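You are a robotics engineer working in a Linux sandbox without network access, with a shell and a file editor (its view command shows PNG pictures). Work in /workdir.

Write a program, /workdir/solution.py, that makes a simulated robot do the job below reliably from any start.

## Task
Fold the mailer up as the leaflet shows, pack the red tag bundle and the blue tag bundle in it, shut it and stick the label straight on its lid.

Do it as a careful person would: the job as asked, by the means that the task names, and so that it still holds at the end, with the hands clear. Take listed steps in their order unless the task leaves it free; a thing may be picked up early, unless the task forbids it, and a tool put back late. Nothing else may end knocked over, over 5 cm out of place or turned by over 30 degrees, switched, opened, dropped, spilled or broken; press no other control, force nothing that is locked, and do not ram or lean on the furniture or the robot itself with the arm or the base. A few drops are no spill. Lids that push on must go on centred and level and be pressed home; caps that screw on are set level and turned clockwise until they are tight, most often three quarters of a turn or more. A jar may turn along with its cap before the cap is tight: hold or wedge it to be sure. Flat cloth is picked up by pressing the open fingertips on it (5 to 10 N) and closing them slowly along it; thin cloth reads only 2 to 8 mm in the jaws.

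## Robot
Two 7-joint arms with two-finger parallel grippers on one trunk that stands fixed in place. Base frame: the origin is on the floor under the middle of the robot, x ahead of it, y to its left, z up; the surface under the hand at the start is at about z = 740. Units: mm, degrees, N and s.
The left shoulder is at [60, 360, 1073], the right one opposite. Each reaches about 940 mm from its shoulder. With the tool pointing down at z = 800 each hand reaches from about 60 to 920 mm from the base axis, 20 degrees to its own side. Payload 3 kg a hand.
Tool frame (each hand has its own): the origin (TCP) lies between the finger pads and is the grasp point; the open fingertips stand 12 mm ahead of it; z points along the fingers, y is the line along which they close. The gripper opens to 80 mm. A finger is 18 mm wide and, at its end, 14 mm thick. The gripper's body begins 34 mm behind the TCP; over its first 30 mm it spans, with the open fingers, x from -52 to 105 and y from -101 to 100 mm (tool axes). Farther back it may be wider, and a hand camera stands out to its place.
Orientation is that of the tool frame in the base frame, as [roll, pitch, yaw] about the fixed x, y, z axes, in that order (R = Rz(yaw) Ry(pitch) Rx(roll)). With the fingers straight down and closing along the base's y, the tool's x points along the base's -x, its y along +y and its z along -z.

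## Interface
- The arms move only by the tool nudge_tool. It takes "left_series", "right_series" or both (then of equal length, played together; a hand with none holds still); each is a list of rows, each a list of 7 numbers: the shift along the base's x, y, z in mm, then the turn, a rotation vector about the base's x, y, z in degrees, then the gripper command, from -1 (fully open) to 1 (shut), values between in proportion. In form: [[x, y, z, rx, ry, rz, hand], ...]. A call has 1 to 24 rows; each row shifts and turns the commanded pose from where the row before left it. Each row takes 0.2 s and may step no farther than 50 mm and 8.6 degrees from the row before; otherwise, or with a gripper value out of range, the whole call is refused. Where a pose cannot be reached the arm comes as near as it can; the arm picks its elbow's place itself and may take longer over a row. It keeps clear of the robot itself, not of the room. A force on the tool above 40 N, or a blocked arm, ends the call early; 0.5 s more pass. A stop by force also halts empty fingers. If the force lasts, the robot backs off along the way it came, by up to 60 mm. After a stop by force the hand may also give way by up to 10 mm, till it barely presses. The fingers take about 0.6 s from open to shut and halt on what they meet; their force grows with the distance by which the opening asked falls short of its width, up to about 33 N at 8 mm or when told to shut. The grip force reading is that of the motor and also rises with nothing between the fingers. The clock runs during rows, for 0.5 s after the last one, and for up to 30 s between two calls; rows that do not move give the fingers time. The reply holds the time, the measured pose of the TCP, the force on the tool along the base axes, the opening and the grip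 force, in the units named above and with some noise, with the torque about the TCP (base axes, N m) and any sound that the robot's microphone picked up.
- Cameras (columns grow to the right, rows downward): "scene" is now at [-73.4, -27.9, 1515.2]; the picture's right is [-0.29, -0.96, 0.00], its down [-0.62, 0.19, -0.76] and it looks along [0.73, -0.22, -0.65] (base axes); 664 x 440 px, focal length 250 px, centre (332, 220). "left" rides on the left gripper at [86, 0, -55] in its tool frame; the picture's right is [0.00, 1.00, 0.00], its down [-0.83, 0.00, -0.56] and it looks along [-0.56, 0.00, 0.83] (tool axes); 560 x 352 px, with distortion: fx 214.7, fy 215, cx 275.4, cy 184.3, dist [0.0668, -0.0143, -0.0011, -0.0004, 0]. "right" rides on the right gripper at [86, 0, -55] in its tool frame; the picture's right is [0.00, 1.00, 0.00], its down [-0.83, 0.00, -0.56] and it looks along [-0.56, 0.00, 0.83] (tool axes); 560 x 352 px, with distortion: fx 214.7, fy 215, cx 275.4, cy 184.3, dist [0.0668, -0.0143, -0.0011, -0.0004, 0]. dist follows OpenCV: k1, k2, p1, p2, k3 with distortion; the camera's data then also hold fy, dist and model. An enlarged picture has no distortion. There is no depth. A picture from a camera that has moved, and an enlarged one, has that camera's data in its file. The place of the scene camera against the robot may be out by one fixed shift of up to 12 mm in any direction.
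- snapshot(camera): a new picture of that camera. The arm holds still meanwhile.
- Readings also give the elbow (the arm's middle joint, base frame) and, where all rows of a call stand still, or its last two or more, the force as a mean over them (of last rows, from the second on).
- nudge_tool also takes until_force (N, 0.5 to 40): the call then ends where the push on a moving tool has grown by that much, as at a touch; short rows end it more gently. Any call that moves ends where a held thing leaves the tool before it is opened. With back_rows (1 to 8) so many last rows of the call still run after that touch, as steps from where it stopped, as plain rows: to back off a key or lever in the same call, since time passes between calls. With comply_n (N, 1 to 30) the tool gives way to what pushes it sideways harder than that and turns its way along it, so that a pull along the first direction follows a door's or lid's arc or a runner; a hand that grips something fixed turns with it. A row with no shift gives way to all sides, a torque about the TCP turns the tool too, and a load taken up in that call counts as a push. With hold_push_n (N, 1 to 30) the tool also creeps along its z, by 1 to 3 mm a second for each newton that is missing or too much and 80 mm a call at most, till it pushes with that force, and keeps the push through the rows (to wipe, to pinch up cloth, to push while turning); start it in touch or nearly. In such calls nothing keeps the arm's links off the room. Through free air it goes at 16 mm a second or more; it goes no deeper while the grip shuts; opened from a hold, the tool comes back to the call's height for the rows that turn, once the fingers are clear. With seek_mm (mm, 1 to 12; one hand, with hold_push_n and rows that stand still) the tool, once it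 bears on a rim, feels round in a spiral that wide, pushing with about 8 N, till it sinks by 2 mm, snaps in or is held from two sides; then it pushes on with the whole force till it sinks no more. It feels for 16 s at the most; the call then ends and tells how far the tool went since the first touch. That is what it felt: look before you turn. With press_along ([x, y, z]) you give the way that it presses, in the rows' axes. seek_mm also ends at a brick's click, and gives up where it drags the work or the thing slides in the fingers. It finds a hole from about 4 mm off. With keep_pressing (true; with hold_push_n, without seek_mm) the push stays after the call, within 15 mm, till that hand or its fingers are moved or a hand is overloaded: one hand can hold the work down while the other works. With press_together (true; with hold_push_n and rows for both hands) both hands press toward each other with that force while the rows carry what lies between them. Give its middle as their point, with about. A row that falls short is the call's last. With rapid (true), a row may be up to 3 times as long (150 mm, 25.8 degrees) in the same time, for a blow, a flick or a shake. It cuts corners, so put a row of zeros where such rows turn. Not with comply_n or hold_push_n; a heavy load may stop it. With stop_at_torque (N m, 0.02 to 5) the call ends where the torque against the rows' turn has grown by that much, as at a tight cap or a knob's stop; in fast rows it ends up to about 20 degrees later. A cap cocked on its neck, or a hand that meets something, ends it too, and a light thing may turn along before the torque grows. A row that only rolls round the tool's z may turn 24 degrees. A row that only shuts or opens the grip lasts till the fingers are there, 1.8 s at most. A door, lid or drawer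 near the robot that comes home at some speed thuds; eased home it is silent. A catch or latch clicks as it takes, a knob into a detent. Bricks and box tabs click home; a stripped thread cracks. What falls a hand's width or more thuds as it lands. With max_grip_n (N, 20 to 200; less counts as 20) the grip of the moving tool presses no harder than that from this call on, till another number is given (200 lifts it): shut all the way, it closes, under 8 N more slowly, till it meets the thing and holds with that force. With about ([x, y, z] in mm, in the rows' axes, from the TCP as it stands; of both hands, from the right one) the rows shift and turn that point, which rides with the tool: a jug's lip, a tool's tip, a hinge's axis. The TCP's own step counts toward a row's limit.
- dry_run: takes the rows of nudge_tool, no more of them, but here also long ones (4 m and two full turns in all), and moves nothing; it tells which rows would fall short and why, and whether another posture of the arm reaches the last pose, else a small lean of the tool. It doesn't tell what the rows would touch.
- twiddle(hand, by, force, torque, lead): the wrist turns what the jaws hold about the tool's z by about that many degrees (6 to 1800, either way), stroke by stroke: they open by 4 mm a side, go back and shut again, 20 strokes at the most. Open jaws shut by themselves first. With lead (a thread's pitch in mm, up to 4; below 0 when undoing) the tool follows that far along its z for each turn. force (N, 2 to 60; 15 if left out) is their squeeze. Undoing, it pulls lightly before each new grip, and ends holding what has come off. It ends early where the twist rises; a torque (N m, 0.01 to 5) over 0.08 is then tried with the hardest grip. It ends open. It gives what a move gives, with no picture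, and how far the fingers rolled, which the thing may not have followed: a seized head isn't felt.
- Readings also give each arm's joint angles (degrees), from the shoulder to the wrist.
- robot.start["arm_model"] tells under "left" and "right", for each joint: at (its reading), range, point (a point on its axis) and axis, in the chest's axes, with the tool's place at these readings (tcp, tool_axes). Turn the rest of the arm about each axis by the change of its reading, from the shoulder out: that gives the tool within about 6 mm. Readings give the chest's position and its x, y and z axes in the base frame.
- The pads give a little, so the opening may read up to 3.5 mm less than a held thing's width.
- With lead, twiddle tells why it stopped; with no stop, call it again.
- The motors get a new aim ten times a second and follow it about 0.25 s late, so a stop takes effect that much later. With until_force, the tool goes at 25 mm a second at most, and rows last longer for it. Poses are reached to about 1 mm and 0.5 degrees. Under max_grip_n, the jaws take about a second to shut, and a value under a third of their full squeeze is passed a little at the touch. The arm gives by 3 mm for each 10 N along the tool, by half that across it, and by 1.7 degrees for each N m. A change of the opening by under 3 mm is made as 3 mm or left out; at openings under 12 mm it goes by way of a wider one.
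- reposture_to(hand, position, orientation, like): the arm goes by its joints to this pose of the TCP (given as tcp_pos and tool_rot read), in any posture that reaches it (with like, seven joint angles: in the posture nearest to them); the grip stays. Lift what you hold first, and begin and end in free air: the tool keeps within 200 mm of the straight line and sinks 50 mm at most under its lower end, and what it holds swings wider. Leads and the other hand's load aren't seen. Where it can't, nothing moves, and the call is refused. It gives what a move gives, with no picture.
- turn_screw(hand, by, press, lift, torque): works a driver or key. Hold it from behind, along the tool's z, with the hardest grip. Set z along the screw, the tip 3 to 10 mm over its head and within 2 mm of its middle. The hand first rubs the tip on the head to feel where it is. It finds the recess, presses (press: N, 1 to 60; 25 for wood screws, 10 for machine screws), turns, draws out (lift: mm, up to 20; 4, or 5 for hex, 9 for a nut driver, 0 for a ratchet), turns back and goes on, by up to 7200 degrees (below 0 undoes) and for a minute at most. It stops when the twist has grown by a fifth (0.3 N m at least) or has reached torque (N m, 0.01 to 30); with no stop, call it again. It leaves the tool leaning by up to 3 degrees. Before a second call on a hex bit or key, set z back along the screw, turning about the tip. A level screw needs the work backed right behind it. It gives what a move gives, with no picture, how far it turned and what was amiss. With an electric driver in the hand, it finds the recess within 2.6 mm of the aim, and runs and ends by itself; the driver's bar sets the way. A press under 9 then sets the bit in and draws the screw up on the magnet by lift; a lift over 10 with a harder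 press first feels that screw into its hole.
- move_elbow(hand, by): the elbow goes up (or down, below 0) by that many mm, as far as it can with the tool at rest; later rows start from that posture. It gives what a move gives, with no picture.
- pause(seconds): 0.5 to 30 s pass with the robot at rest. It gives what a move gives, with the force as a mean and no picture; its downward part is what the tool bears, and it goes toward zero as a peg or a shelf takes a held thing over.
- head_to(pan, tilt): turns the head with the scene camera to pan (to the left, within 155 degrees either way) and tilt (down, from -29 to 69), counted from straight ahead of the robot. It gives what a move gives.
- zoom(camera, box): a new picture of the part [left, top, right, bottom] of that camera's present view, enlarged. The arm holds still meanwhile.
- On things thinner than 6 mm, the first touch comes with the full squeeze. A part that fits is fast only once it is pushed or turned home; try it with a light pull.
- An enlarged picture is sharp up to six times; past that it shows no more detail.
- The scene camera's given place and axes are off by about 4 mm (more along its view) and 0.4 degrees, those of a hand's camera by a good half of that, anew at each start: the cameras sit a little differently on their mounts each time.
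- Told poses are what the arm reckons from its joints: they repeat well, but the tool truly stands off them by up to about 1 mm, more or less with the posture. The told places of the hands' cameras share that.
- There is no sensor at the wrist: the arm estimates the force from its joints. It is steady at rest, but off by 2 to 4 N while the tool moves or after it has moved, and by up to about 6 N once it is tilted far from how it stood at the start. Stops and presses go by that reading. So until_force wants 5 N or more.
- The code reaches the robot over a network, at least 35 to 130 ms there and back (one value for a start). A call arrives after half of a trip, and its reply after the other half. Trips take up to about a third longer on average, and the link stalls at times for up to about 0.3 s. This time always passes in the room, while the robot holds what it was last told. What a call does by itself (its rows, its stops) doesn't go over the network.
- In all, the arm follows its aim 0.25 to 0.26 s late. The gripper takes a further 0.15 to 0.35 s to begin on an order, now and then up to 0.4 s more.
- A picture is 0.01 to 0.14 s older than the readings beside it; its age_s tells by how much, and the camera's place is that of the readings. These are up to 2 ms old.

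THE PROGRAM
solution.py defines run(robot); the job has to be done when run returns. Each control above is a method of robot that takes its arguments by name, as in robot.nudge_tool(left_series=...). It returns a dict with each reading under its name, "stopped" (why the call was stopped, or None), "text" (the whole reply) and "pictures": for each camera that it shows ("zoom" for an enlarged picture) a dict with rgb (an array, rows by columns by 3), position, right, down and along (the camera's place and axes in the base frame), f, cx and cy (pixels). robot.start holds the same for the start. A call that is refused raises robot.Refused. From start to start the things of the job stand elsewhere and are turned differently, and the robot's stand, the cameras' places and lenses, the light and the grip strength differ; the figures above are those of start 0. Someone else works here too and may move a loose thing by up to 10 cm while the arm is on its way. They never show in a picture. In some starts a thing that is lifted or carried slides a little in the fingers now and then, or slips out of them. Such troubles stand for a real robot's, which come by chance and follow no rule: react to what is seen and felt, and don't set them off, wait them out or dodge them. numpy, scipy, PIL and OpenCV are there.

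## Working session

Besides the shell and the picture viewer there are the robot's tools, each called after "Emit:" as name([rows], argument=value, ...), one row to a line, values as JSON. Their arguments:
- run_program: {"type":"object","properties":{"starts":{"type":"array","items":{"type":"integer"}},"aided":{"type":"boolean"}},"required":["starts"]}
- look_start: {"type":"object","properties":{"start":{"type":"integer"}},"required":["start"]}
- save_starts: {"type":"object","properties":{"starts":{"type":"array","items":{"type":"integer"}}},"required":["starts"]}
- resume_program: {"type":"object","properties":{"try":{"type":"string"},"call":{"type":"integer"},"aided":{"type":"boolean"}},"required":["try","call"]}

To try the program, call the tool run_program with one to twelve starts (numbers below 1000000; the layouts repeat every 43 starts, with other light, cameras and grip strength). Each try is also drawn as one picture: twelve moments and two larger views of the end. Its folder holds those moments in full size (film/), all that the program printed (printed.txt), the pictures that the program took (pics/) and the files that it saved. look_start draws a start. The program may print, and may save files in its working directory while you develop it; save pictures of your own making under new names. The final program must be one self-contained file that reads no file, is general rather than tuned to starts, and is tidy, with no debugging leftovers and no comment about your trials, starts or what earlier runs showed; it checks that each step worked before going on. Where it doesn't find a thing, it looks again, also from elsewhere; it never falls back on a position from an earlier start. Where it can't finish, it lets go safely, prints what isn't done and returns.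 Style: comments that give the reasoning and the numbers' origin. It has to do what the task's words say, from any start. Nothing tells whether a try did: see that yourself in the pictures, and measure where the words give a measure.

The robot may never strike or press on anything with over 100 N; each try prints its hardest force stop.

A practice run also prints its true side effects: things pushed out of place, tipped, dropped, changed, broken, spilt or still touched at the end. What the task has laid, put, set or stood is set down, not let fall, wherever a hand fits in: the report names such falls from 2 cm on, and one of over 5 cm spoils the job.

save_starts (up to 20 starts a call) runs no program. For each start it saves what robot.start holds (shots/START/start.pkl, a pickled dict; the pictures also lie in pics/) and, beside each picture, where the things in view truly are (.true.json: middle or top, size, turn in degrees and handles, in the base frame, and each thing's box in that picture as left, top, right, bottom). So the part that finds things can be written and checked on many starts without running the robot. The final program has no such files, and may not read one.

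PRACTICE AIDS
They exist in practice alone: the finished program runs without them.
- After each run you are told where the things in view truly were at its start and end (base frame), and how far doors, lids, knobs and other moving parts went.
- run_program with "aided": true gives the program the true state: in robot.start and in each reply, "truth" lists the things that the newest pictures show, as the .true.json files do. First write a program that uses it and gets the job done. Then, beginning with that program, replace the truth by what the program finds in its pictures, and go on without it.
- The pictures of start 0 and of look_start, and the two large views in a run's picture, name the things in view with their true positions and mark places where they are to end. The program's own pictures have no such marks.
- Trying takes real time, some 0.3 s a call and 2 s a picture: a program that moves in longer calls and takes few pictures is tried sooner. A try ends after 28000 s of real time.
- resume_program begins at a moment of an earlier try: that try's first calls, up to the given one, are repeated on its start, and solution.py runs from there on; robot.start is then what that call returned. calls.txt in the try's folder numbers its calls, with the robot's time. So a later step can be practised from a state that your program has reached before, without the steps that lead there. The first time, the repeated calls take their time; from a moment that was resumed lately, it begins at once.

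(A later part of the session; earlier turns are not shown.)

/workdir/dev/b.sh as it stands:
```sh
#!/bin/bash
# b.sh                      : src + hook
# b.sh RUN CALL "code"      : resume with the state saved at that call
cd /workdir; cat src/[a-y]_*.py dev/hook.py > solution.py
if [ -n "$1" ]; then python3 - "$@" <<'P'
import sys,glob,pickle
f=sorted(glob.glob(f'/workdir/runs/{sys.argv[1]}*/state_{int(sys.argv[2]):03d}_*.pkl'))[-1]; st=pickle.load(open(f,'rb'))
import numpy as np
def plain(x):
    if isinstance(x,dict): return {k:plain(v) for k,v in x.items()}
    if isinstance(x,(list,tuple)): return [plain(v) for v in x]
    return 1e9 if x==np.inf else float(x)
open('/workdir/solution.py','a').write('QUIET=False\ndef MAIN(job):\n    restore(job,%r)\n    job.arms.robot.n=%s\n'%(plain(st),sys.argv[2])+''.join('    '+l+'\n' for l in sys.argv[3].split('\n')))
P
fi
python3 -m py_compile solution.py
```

Emit:
resume_program(try="runs/110_start34", call=199, aided=true)

```text
start 34: the program ran to its end; ended at 446 s after 29 calls; force stops 0; side effects: order box flap is still touched; order box left roll is still touched; picture: runs/115_start34/film.png
truly, at the start (base frame, mm): mailer middle [488.0, -69.0, 741.0], turned -65.0 degrees; red tag bundle middle [451.0, 339.0, 748.0], turned 71.0 degrees; mailer inside top [492.0, -68.0, 743.0], turned -65.0 degrees; blue tag bundle middle [739.0, 232.0, 748.0], turned 16.0 degrees; label middle [650.0, -268.0, 815.0], turned -83.0 degrees; label feeder middle [690.0, -263.0, 777.0], turned -83.0 degrees; mailer left lid wing middle [597.0, 88.0, 741.0], turned to 0.0 degrees (shut 90.0, open 0.0); mailer right inner wall middle [564.0, -233.0, 741.0], turned to 0.0 degrees (shut 90.0, open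 0.0); mailer left back ear middle [517.0, 63.0, 741.0], turned to 0.0 degrees (shut 90.0, open 0.0); mailer right wall top middle [550.0, -205.0, 741.0], turned to 0.0 degrees (shut 90.0, open 0.0); mailer left inner wall middle [413.0, 94.0, 741.0], turned to 0.0 degrees (shut 90.0, open 0.0); mailer right outer wall middle [537.0, -176.0, 741.0], turned to -0.0 degrees (shut 90.0, open 0.0); mailer left wall top middle [426.0, 66.0, 741.0], turned to 0.0 degrees (shut 90.0, open 0.0); mailer right back ear middle [607.0, -134.0, 741.0], turned to 0.0 degrees (shut 90.0, open 0.0); mailer left outer wall middle [439.0, 37.0, 741.0], turned to -0.0 degrees (shut 90.0, open 0.0); head plate middle [540.0, 497.0, 758.0], turned 0.0 degrees
truly, at the end (base frame, mm): mailer middle [596.0, 11.0, 742.0], turned -108.0 degrees; red tag bundle middle [707.0, 340.0, 748.0], turned 180.0 degrees; mailer inside top [600.0, 10.0, 743.0], turned -108.0 degrees; blue tag bundle middle [710.0, 420.0, 748.0], turned 0.0 degrees; label middle [650.0, -268.0, 815.0], turned -83.0 degrees; mailer left inner wall middle [621.0, 89.0, 770.0], turned to 91.1 degrees (shut 90.0, open 0.0); mailer left outer wall middle [623.0, 95.0, 770.0], turned to 90.4 degrees (shut 90.0, open 0.0); mailer left front ear middle [593.0, 101.0, 769.0], turned to 90.0 degrees (shut 90.0, open 0.0); mailer left wall top middle [622.0, 91.0, 799.0], turned to 89.3 degrees (shut 90.0, open 0.0); mailer tuck flap middle [640.0, -3.0, 928.0], turned to -3.1 degrees (shut 90.0, open 0.0); mailer front wall middle [544.0, 28.0, 770.0], turned to 89.3 degrees (shut 90.0, open 0.0); mailer right lid wing middle [615.0, -98.0, 852.0], turned to -1.3 degrees (shut 90.0, open 0.0); mailer back wall middle [648.0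, -6.0, 770.0], turned to 89.7 degrees (shut 90.0, open 0.0); mailer lid middle [644.0, -4.0, 851.0], turned to 4.8 degrees (shut 90.0, open 0.0); mailer right wall top middle [570.0, -70.0, 799.0], turned to 89.0 degrees (shut 90.0, open 0.0); mailer right inner wall middle [571.0, -67.0, 771.0], turned to 90.2 degrees (shut 90.0, open 0.0)
truly, parts that move: mailer left lid wing turns from 90 (shut) to 0 (open) degrees: 0 at the start, -1.3 to 0 on the way, -1.3 at the end; mailer right inner wall turns from 90 (shut) to 0 (open) degrees: 0 at the start, 0 to 90.2 on the way, 90.2 at the end; mailer left back ear turns from 90 (shut) to 0 (open) degrees: 0 at the start, 0 to 90 on the way, 90 at the end; mailer right wall top turns from 90 (shut) to 0 (open) degrees: 0 at the start, 0 to 89.1 on the way, 89 at the end; mailer left inner wall turns from 90 (shut) to 0 (open) degrees: 0 at the start, 0 to 109.1 on the way, 91.1 at the end; mailer right outer wall turns from 90 (shut) to 0 (open) degrees: -0 at the start, -0 to -0 on the way, -0 at the end; mailer left wall top turns from 90 (shut) to 0 (open) degrees: 0 at the start, 0 to 99.5 on the way, 89.3 at the end; mailer right back ear turns from 90 (shut) to 0 (open) degrees: 0 at the start, 0 to 89.5 on the way, 89.5 at the end
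   !206 ['stopped in row 4 (left hand): the held thing left the tool; the commanded pose is now the measured one']
  14 z32.4 e0.4 F [ 0.3  1.  -4.3] w14.4 O89.6 T70.0 I106.1 tab78.1 b89.6 f89.6 l4.4
  press z27.3 e9.3 F [ 0.  -6.6 17.3] w14.4 O89.6 T70.6 I105.4 tab78.0 b89.6 f89.6 l4.7
  shut z27.5 e9.5 F [ 0.3 -3.9 17.7] w9.4 O90.1 T71.1 I109.1 tab82.2 b89.8 f89.6 l5.1
  open z27.6 e9.6 F [ 2.1  0.8 -2.3] w13.3 O89.9 T69.5 I109.1 tab80.6 b89.8 f89.6 l4.7
  still z27.6 e9.6 F [ 2.2  0.7 -2.4] w13.3 O89.8 T69.5 I109.0 tab80.5 b89.8 f89.6 l4.7
  deeper z27.5 e11.5 F [-0.3 -6.7 19.4] w13.3 O90.0 T69.9 I108.6 tab80.5 b89.8 f89.6 l4.8
  back z27.4 e9.4 F [-0.4 -3.9 14.9] w13.3 O90.1 T69.7 I108.8 tab80.5 b89.8 f89.6 l4.8
  shut z27.0 e9.0 F [ 0.8 -1.8 13.1] w9.4 O90.0 T77.8 I102.5 tab82.0 b89.4 f89.2 l5.5
  open z26.9 e8.9 F [ 2.5  0.5 -2.3] w13.3 O89.6 T78.0 I101.1 tab80.9 b89.5 f89.3 l5.1
  still z27.0 e9.0 F [ 2.6  0.5 -2.2] w13.3 O89.6 T78.0 I101.1 tab80.9 b89.5 f89.3 l4.9
   !227 ['heard: click, click']
  deeper z25.3 e9.3 F [ 1.3 -3.9 17. ] w13.3 O90.4 T89.3 I91.1 tab82.0 b89.7 f89.3 l4.8
```

```bash
cd /workdir; dev/b.sh 110_start34 199 "h='left'; home=upto_home(job,h); a=job.arms
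def do(tag,*ps,**k):
    a.go(h,[home(*p) for p in ps],**k); wallpeek(job,h,tag); return 'click' in a.heard
do('12',*[(66,0,12.3)]*4)
do('press',(62,0,12.3),(59,0,12.3),(57,0,12.3),(55,0,12.3),(55,0,12.3))
for r in range(2,13,2):
    if do('roll%d'%r,(55,r-1,12.3),(55,r,12.3)): break
else:
    do('deeper',(53,8,12.3),(51,4,12.3),(50,2,12.3),(50,2,12.3))"
```

```text
(no output)
```

Emit:
resume_program(try="runs/110_start34", call=199, aided=true)

```text
start 34: the program ran to its end; ended at 440 s after 25 calls; force stops 0; side effects: order box flap is still touched; order box left side is still touched; order box left roll is still touched; picture: runs/116_start34/film.png
truly, at the start (base frame, mm): mailer middle [488.0, -69.0, 741.0], turned -65.0 degrees; red tag bundle middle [451.0, 339.0, 748.0], turned 71.0 degrees; mailer inside top [492.0, -68.0, 743.0], turned -65.0 degrees; blue tag bundle middle [739.0, 232.0, 748.0], turned 16.0 degrees; label middle [650.0, -268.0, 815.0], turned -83.0 degrees; label feeder middle [690.0, -263.0, 777.0], turned -83.0 degrees; mailer left lid wing middle [597.0, 88.0, 741.0], turned to 0.0 degrees (shut 90.0, open 0.0); mailer right inner wall middle [564.0, -233.0, 741.0], turned to 0.0 degrees (shut 90.0, open 0.0); mailer left back ear middle [517.0, 63.0, 741.0], turned to 0.0 degrees (shut 90.0, open 0.0); mailer right wall top middle [550.0, -205.0, 741.0], turned to 0.0 degrees (shut 90.0, open 0.0); mailer left inner wall middle [413.0, 94.0, 741.0], turned to 0.0 degrees (shut 90.0, open 0.0); mailer right outer wall middle [537.0, -176.0, 741.0], turned to -0.0 degrees (shut 90.0, open 0.0); mailer left wall top middle [426.0, 66.0, 741.0], turned to 0.0 degrees (shut 90.0, open 0.0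); mailer right back ear middle [607.0, -134.0, 741.0], turned to 0.0 degrees (shut 90.0, open 0.0); mailer left outer wall middle [439.0, 37.0, 741.0], turned to -0.0 degrees (shut 90.0, open 0.0); head plate middle [540.0, 497.0, 758.0], turned 0.0 degrees
truly, at the end (base frame, mm): mailer middle [597.0, 13.0, 742.0], turned -109.0 degrees; red tag bundle middle [707.0, 340.0, 748.0], turned 180.0 degrees; mailer inside top [600.0, 12.0, 743.0], turned -109.0 degrees; blue tag bundle middle [710.0, 420.0, 748.0], turned 0.0 degrees; label middle [650.0, -268.0, 815.0], turned -83.0 degrees; mailer left inner wall middle [623.0, 90.0, 772.0], turned to 97.9 degrees (shut 90.0, open 0.0); mailer left outer wall middle [625.0, 97.0, 770.0], turned to 89.5 degrees (shut 90.0, open 0.0); mailer left front ear middle [595.0, 103.0, 769.0], turned to 89.5 degrees (shut 90.0, open 0.0); mailer left wall top middle [624.0, 94.0, 799.0], turned to 81.3 degrees (shut 90.0, open 0.0); mailer tuck flap middle [640.0, -2.0, 928.0], turned to -2.5 degrees (shut 90.0, open 0.0); mailer front wall middle [545.0, 30.0, 770.0], turned to 89.6 degrees (shut 90.0, open 0.0); mailer right lid wing middle [614.0, -96.0, 852.0], turned to -1.3 degrees (shut 90.0, open 0.0); mailer lid middle [644.0, -3.0, 851.0], turned to 4.2 degrees (shut 90.0, open 0.0); mailer back wall middle [648.0, -4.0, 770.0], turned to 89.8 degrees (shut 90.0, open 0.0); mailer right wall top middle [569.0, -68.0, 799.0], turned to 89.0 degrees (shut 90.0, open 0.0); mailer right inner wall middle [571.0, -64.0, 771.0], turned to 90.2 degrees (shut 90.0, open 0.0)
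truly, parts that move: mailer left lid wing turns from 90 (shut) to 0 (open) degrees: 0 at the start, -1.3 to 0 on the way, -1.3 at the end; mailer right inner wall turns from 90 (shut) to 0 (open) degrees: 0 at the start, 0 to 90.2 on the way, 90.2 at the end; mailer left back ear turns from 90 (shut) to 0 (open) degrees: 0 at the start, 0 to 90 on the way, 89.5 at the end; mailer right wall top turns from 90 (shut) to 0 (open) degrees: 0 at the start, 0 to 89.1 on the way, 89 at the end; mailer left inner wall turns from 90 (shut) to 0 (open) degrees: 0 at the start, 0 to 108.5 on the way, 97.9 at the end; mailer right outer wall turns from 90 (shut) to 0 (open) degrees: -0 at the start, -0 to -0 on the way, -0 at the end; mailer left wall top turns from 90 (shut) to 0 (open) degrees: 0 at the start, 0 to 99.5 on the way, 81.3 at the end; mailer right back ear turns from 90 (shut) to 0 (open) degrees: 0 at the start, 0 to 89.5 on the way, 89.5 at the end
   !206 ['stopped in row 4 (left hand): the held thing left the tool; the commanded pose is now the measured one']
  12 z32.6 e0.6 F [ 0.9  1.2 -3.2] w12.1 O89.7 T69.9 I107.6 tab79.5 b89.6 f89.6 l4.4
  press z27.3 e6.3 F [ 1.  -3.5 10.8] w12.1 O89.7 T70.3 I107.2 tab79.5 b89.6 f89.6 l4.7
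  roll2 z27.3 e6.4 F [ 1.1 -2.8 10.5] w12.5 O90.4 T69.7 I107.8 tab79.5 b89.7 f89.6 l4.5
  roll4 z27.4 e6.6 F [ 2.  -3.9 10.4] w12.9 O90.4 T69.6 I107.9 tab79.5 b89.7 f89.6 l4.6
  roll6 z27.6 e6.9 F [ 3.9 -0.  10.1] w12.9 O89.8 T70.5 I107.3 tab79.8 b89.8 f89.6 l4.7
  roll8 z27.5 e6.8 F [ 7.9 -2.7  9.7] w13.3 O89.8 T70.4 I107.4 tab79.8 b89.8 f89.6 l4.6
  roll10 z27.4 e6.7 F [ 9.7 -1.7  8.1] w13.7 O89.8 T70.4 I107.6 tab80.0 b89.8 f89.6 l4.5
  roll12 z27.3 e6.5 F [10.3 -1.3  8. ] w13.7 O89.9 T70.2 I108.5 tab80.7 b89.8 f89.6 l4.5
   !223 ['heard: click, click']
  deeper z26.6 e10.7 F [ 0.8 -3.7 19. ] w13.3 O89.5 T81.3 I97.9 tab80.9 b89.8 f89.6 l4.2
```

```bash
cd /workdir; ls; wc -l src/*.py; cat src/a_geometry.py src/b_card.py
```

```text
__pycache__
dev
pics
runs
shots
solution.py
src
start0
t.png
t0.png
t1.png
t2.png
tab.py
   76 src/a_geometry.py
  100 src/b_card.py
  254 src/c_vision.py
  216 src/d_robot.py
  563 src/e_job.py
  162 src/f_finish.py
 1371 total
import contextlib
import math

import cv2
import numpy as np
from scipy import ndimage, optimize
from scipy.spatial.transform import Rotation

TABLE = 740.0       # height of the table top in the base frame
TOP_THICKNESS = 30.0
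X, Y, Z = np.eye(3)


class Trouble(Exception):
    """A step did not work; the message says what was seen or felt."""


# ------------------------------------------------------------------ geometry

def cos(deg):
    return np.cos(np.radians(deg))


def sin(deg):
    return np.sin(np.radians(deg))


def wrap(deg, period=360):
    return (deg + period / 2) % period - period / 2


def heading(deg):
    return np.array([cos(deg), sin(deg), 0.0])


def turn(axis, deg):
    return Rotation.from_rotvec(np.asarray(axis) * np.radians(deg) / np.linalg.norm(axis)).as_matrix()


def steps(start, end, most):
    """Even steps of at most `most`, without the start and with the end."""
    return np.linspace(start, end, max(1, math.ceil(abs(end - start) / most - 1e-6)) + 1)[1:]


class Frame:
    """A place on the table. Calling it turns its own coordinates (z above the table) into base ones."""

    def __init__(self, x, y, yaw):
        self.x, self.y, self.yaw = float(x), float(y), float(yaw)
        self.origin = np.array([x, y, TABLE])
        self.axes = np.array([heading(yaw), heading(yaw + 90), Z]).T

    def __call__(self, x, y, z=0.0):
        return self.origin + self.way(x, y, z)

    def way(self, x, y, z=0.0):
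        return self.axes @ np.array([x, y, z], float)

    def to_base(self, points):
        return self.origin + points @ self.axes.T

    def to_own(self, points):
        return (points - self.origin) @ self.axes

    def toward(self, other, share):
        x, y, _ = self.origin + (other.origin - self.origin) * share
        return Frame(x, y, self.yaw + wrap(other.yaw - self.yaw) * share)

    def gap(self, other, radius=100):
        """How far a point that far from the middle moves, at most, between the two places."""
        return np.linalg.norm(other.origin - self.origin) + radius * abs(np.radians(wrap(other.yaw - self.yaw)))

    def __str__(self):
        return f'({self.x:.1f}, {self.y:.1f}) turned {wrap(self.yaw):.1f}'


# ------------------------------------------------------------------ the mailer's shape
# Own axes: origin in the middle of the floor panel, x to the right, y toward the lid.
# All sizes are measured on top views of the flat blank.

HALF_CARD = 1.25    # half the card's thickness; creases lie this high above the table
DEPTH = 54.0        # from the middle to the front and back creases
WIDTH = 88.3        # from the middle to the side creases
WALL = 57.0         # height of the walls
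LID = 104.6         # from the lid's crease to the tuck flap's
RIM = WALL + HALF_CARD


def oblong(x0, x1, y0, y1):
    return [(x0, y0), (x1, y0), (x1, y1), (x0, y1)]


def list_panels():
    """name: (parent, a point on the crease, the axis it folds up about, outline in the flat blank)."""
    ear = [(85, 57.5), (131.5, 57.5), (135.5, 61), (135.5, 94), (111, 108), (85, 109.5)]
    wing = [(77, 114), (88, 115.5), (100, 124), (111, 138), (125.5, 158), (125.5, 192.5), (77, 210)]
    tuck = [(-72.5, 215.6), (72.5, 215.6), (72.5, 252), (58, 267), (-58, 267), (-72.5, 252)]
    panels = {'floor': (None, (0, 0), X, oblong(-WIDTH, WIDTH, -DEPTH, DEPTH)),
              'front': ('floor', (0, -DEPTH), -X, oblong(-85, 85, -111, -DEPTH)),
              'back': ('floor', (0, DEPTH), X, oblong(-85, 85, DEPTH, 111)),
              'lid': ('back', (0, 111), X, oblong(-77.5, 77.5, 111, 215.6)),
              'tuck': ('lid', (0, 215.6), X, tuck)}
    for side, s in (('right', 1), ('left', -1)):
        for name, parent, x, outline in (
                ('front ear', 'front', 85, [(x, -y) for x, y in ear]),
                ('back ear', 'back', 85, ear),
                ('wing', 'lid', 77, wing),
                ('outer', 'floor', WIDTH, oblong(WIDTH, 145.3, -55.7, 55.7)),
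                ('top', side + ' outer', 145.3, oblong(145.3, 152, -52, 52)),
                ('inner', side + ' top', 152, [(152, -52), (209, -49), (209, 49), (152, 52)])):
            panels[f'{side} {name}'] = (parent, (s * x, 0), -s * Y, [(s * u, v) for u, v in outline])
    return panels


PANELS = list_panels()


def panel_poses(folds):
    """One 4 x 4 matrix for each panel, from the flat blank to the mailer folded by these angles."""
    poses = {None: np.eye(4)}
    for name, (parent, point, axis, _) in PANELS.items():
        poses[name] = poses[parent]
        if folds.get(name):
            crease, fold = np.array([*point, HALF_CARD]), np.eye(4)
            fold[:3, :3] = turn(axis, folds[name])
            fold[:3, 3] = crease - fold[:3, :3] @ crease
            poses[name] = poses[parent] @ fold
    return np.array([poses[name] for name in PANELS])


class Shape:
    """Flat faces and points along their borders, each riding on one part (a panel) of a thing."""

    def __init__(self, outlines, heights, poses):
        self.poses, self.faces = poses, []
        border, inside = [], []
        for part, outline in enumerate(np.array(o, float) for o in outlines):
            for z in heights:
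                self.faces.append((part, np.c_[outline, np.full(len(outline), z)]))
                for a, b in zip(outline, np.roll(outline, -1, 0)):
                    count = max(1, int(np.linalg.norm(b - a) / 5))
                    along = (b - a) / np.linalg.norm(b - a)
                    border += [(part, *(a + (b - a) * (k + .5) / count), z, *along, 0) for k in range(count)]
            low, high = outline.min(0) + 5, outline.max(0) - 5
            inside += [(part, x, y, max(heights))
                       for x in np.linspace(low[0], high[0], int((high - low)[0] / 20) + 2)
                       for y in np.linspace(low[1], high[1], int((high - low)[1] / 20) + 2)
                       if cv2.pointPolygonTest(outline.astype(np.float32), (x, y), True) > 3]
        self.border, self.inside = np.array(border), np.array(inside)

    def place(self, rows, frame, folds):
        """Base coordinates of rows of (part, x, y, z)."""
        poses = self.poses(folds)[rows[:, 0].astype(int)]
        return frame.to_base(np.einsum('nij,nj->ni', poses[:, :3, :3], rows[:, 1:4]) + poses[:, :3, 3])

    def polygons(self, frame, folds):
        poses = self.poses(folds)
        return [frame.to_base(face @ poses[part, :3, :3].T + poses[part, :3, 3]) for part, face in self.faces]


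MAILER = Shape([panel[3] for panel in PANELS.values()], (0, 2 * HALF_CARD), panel_poses)


def level_pose(folds):
    """Pose of a flat face at the height folds['z'], tipped about its y axis by folds['tip']."""
    pose = np.eye(4)
    pose[:3, :3], pose[2, 3] = turn(Y, folds.get('tip', 0)), folds['z']
    return pose[None]


BUNDLE = Shape([oblong(-46, 46, -19.5, 19.5)], (0,), level_pose)    # the top tag
LABEL = Shape([oblong(-30, 30, -42.5, 42.5)], (0,), level_pose)     # its text reads upright from -y
BUNDLE_HEIGHT = 17.0
FEEDER_HEIGHT = 75.0
```

```bash
cd /workdir; cat src/d_robot.py
```

```text
# ------------------------------------------------------------------ moving

HANDS = ('left', 'right')
TIP = 12.4          # fingertips ahead of the TCP
FINGER = 14.0       # a fingertip's thickness
SHOULDER = {'left': np.array([60, 360, 1073.]), 'right': np.array([60, -360, 1073.])}


class Pose:
    """Place of the TCP, the tool's axes as columns, and the opening in mm."""

    def __init__(self, place, axes, opening):
        self.place, self.axes, self.opening = np.asarray(place, float), axes, opening

    def shifted(self, shift):
        return Pose(self.place + shift, self.axes, self.opening)

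    def raised(self, height):
        return self.shifted(Z * height)

    def backed(self, distance):
        return self.shifted(-self.axes[:, 2] * distance)

    def opened(self, opening):
        return Pose(self.place, self.axes, opening)

    def turned(self, point, axis, deg):
        rotation = turn(axis, deg)
        return Pose(point + rotation @ (self.place - point), rotation @ self.axes, self.opening)


def tool_axes(pointing, camera):
    """The fingers point along `pointing`, and the hand's camera stands out toward `camera`."""
    z = pointing / np.linalg.norm(pointing)
    x = camera - z * (camera @ z)
    x /= np.linalg.norm(x)
    return np.column_stack([x, np.cross(z, x), z])


def downward(camera, toward=X, lean=0.0):
    """Tool axes pointing down, with the wrist leaning by `lean` degrees `toward` a level direction."""
    return turn(np.cross(Z, toward), lean) @ tool_axes(-Z, camera)


def stretch(hand, pose):
    """Shoulder to wrist, from the arm model: the wrist is 207 behind the TCP and 88 aside; 719 is full stretch."""
    wrist = pose.backed(207).place - SHOULDER[hand]
    along = wrist @ pose.axes[:, 2]
    return np.hypot(along, np.sqrt(wrist @ wrist - along ** 2) - 88)


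class Section:
    """An upright plane across a crease, in which a hand folds: u runs along `way`, h up from `origin`.

    The jaws close in that plane. `roll` leans the wrist toward +u, `pitch` toward the camera's side.
    """

    def __init__(self, origin, way, camera):
        self.origin, self.way, self.camera = origin, way, camera

    def pose(self, u, h, roll, opening, across=0.0, ahead=0.0, pitch=0.0):
        """The point of the tool `across` toward +u and `ahead` of the TCP comes to (u, h)."""
        rolled = turn(np.cross(Z, self.way), roll)
        place = self.origin + self.way * u + Z * h - rolled @ (self.way * across - Z * ahead)
        return Pose(place, rolled @ downward(self.camera, self.camera, pitch), opening)

    def arc(self, radius, fold, *rest, **options):
        """The same for a point on a flap that lay toward -u and is folded up by `fold`."""
        return self.pose(-radius * cos(fold), HALF_CARD + radius * sin(fold), *rest, **options)


class Arms:
    """The robot's controls, with poses in place of rows."""

    def __init__(self, robot):
        self.robot, self.reply, self.heard = robot, robot.start, ''
        self.aim = {hand: self.pose(hand) for hand in HANDS}
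        self.model = robot.start.get('arm_model')
        self.mounts = {camera: np.zeros(6) for camera in (*HANDS, 'scene')}

    def pose(self, hand):
        axes = Rotation.from_euler('xyz', self.reply[hand + '_tool_rot'], degrees=True).as_matrix()
        return Pose(self.reply[hand + '_tcp_pos'], axes, self.opening(hand))

    def opening(self, hand):
        return self.reply[hand + '_gripper_width']

    def force(self, hand):
        return np.array(self.reply[hand + '_wrist_force'])

    def sync(self, *hands):
        """Rows count from the robot's own aim, which drifts from ours; at rest in free air it is the pose."""
        for hand in hands:
            self.aim[hand] = self.pose(hand).opened(self.aim[hand].opening)

    def call(self, control, **arguments):
        self.reply = getattr(self.robot, control)(**arguments)
        self.heard += ''.join(line for line in self.reply['text'].splitlines() if 'heard' in line)
        return self.reply

    def split(self, ways, step, swing):
        """For each hand, its aim and the poses from there on, all hands in step."""
        series = {hand: [self.aim[hand]] for hand in ways}
        for k in range(max(map(len, ways.values()))):
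            legs = {hand: (series[hand][-1], way[min(k, len(way) - 1)]) for hand, way in ways.items()}
            count = max(1, *(math.ceil(max(np.linalg.norm(row[:3]) / step, np.linalg.norm(row[3:6]) / swing) - 1e-6)
                             for row in (self.row(*leg) for leg in legs.values())))
            for hand, (a, b) in legs.items():
                row = np.array(self.row(a, b))
                series[hand] += [Pose(a.place + row[:3] * t,
                                      Rotation.from_rotvec(np.radians(row[3:6]) * t).as_matrix() @ a.axes, b.opening)
                                 for t in np.arange(1, count + 1) / count]
        return series

    @staticmethod
    def row(a, b):
        rotation = np.degrees(Rotation.from_matrix(b.axes @ a.axes.T).as_rotvec())
        return [*map(float, b.place - a.place), *map(float, rotation), float(np.clip(1 - b.opening / 40, -1, 1))]

    def move(self, left=None, right=None, step=40.0, swing=8.0, **options):
        """Take one hand or both through a pose or a list of poses; `step` and `swing` limit each 0.2 s."""
        ways = {hand: way if isinstance(way, list) else [way]
                for hand, way in zip(HANDS, (left, right)) if way is not None}
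        jolts = 0
        for _ in range(8):
            series = self.split(ways, step, swing)
            for first in range(0, len(series[next(iter(ways))]) - 1, 24):
                part = {hand: poses[first:first + 25] for hand, poses in series.items()}
                reply = self.call('nudge_tool', **options, **{
                    hand + '_series': list(map(self.row, poses, poses[1:])) for hand, poses in part.items()})
                self.aim.update({hand: poses[-1] for hand, poses in part.items()})
                if reply['stopped'] or 'out of reach' in reply['text']:
                    break
            else:
                return
            # A stop takes the press off a hand that holds the work down, so that hand has to press anew.
            pressing = {hand: [self.aim[hand]] for hand in HANDS if hand not in ways
                        and np.linalg.norm(self.aim[hand].place - self.pose(hand).place) > 2.5}
            self.sync(*HANDS)
            # A flap that slides off both fingers counts as a lost load, and card that catches for a moment as
            # an overload. Neither harms, so go on from the nearest row; the steps check their grips themselves.
            jolts += 'left the tool' not in reply['text']
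            if jolts > 2 or not reply['stopped']:
                raise Trouble(f"the {' and '.join(ways)} hand stopped: {reply['stopped'] or 'out of reach'}")
            done = np.argmin(sum(np.linalg.norm([self.row(self.pose(hand), pose.opened(40)) for pose in poses], axis=1)
                                 for hand, poses in part.items()))
            ways = {hand: poses[first + done:] + poses[-1:] for hand, poses in series.items()} | pressing
        raise Trouble('the moves kept ending early')

    def go(self, hand, way, **options):
        self.move(**{hand: way}, **options)

    def grip(self, hand, opening, rows=4, **options):
        """Set the opening in place; the fingers take up to 0.6 s and start 0.15 to 0.75 s late."""
        self.go(hand, [self.aim[hand].opened(opening)] * rows, **options)

    def settle(self, hand, pose, **options):
        """Come to a pose in free air within a millimetre."""
        self.go(hand, [pose] * 2, **options)
        self.sync(hand)

    def swing_to(self, hand, pose, *postures):
        """Go by the joints, in the first of these postures (seven angles) that the robot accepts."""
        orientation = Rotation.from_matrix(pose.axes).as_euler('xyz', degrees=True)
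        for like in postures:
            try:
                reply = self.call('reposture_to', hand=hand, position=pose.place.tolist(),
                                  orientation=orientation.tolist(), like=list(map(float, like)))
            except self.robot.Refused as refusal:
                why = refusal
                continue
            self.sync(hand)
            if reply['stopped']:
                raise Trouble(f"the {hand} arm stopped: {reply['stopped']}")
            return
        raise Trouble(f'the {hand} arm cannot get there: {why}')

    def roomy_posture(self, hand, pose):
        """Joint angles for the pose that keep all joints off their ends and the elbow in, and their cost."""
        model = self.model[hand]
        low, high = np.array(model['range']).T

        def misses(angles):
            tool = Pose(model['tcp'], np.transpose(model['tool_axes']), 0)
            for point, axis, angle in reversed(list(zip(model['point'], model['axis'], angles - model['at']))):
                tool = tool.turned(np.array(point), axis, angle)
            elbow = Pose(model['point'][3], np.eye(3), 0)
            for k in (2, 1, 0):
                elbow = elbow.turned(np.array(model['point'][k]), model['axis'][k], angles[k] - model['at'][k])
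            # With the sixth joint near 0 the wrist has to spin for the least move.
            # A wall may stand 570 mm to the side, and the elbow takes up 115 mm.
            return np.r_[self.row(tool.shifted(self.reply['chest position']), pose)[:6],
                         15 / (np.r_[np.minimum(angles - low, high - angles), abs(angles[5])] + 3),
                         max(abs(elbow.place[1]) - 420, 0) / 15]

        fits = [optimize.least_squares(misses, (-q3, 15, q3, 140, q5, 45, 85), bounds=(low, high), max_nfev=40)
                for q3 in (-40, 30) for q5 in (-140, 0, 130)]
        best = min(fits, key=lambda fit: fit.cost)
        return best.x, best.cost

    def wait(self, seconds):
        self.call('pause', seconds=seconds)

    def look(self, camera):
        return View(self.robot.snapshot(camera=camera)['pictures'][camera], self.mounts[camera])

    def zoom(self, view, centre, radius):
        """The scene camera's picture of that much round a point; `view` is a whole one from that camera."""
        middle = view.project(centre)
        half = min(radius * view.data['f'] / np.linalg.norm(centre - view.data['position']), view.width / 2 - 1)
        half = half * np.array([1, view.height / view.width])
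        middle = np.clip(middle, half, (view.width - 1, view.height - 1) - half)
        box = [int(v) for v in (*(middle - half), *(middle + half))]
        return View(self.robot.zoom(camera='scene', box=box)['pictures']['zoom'])
```

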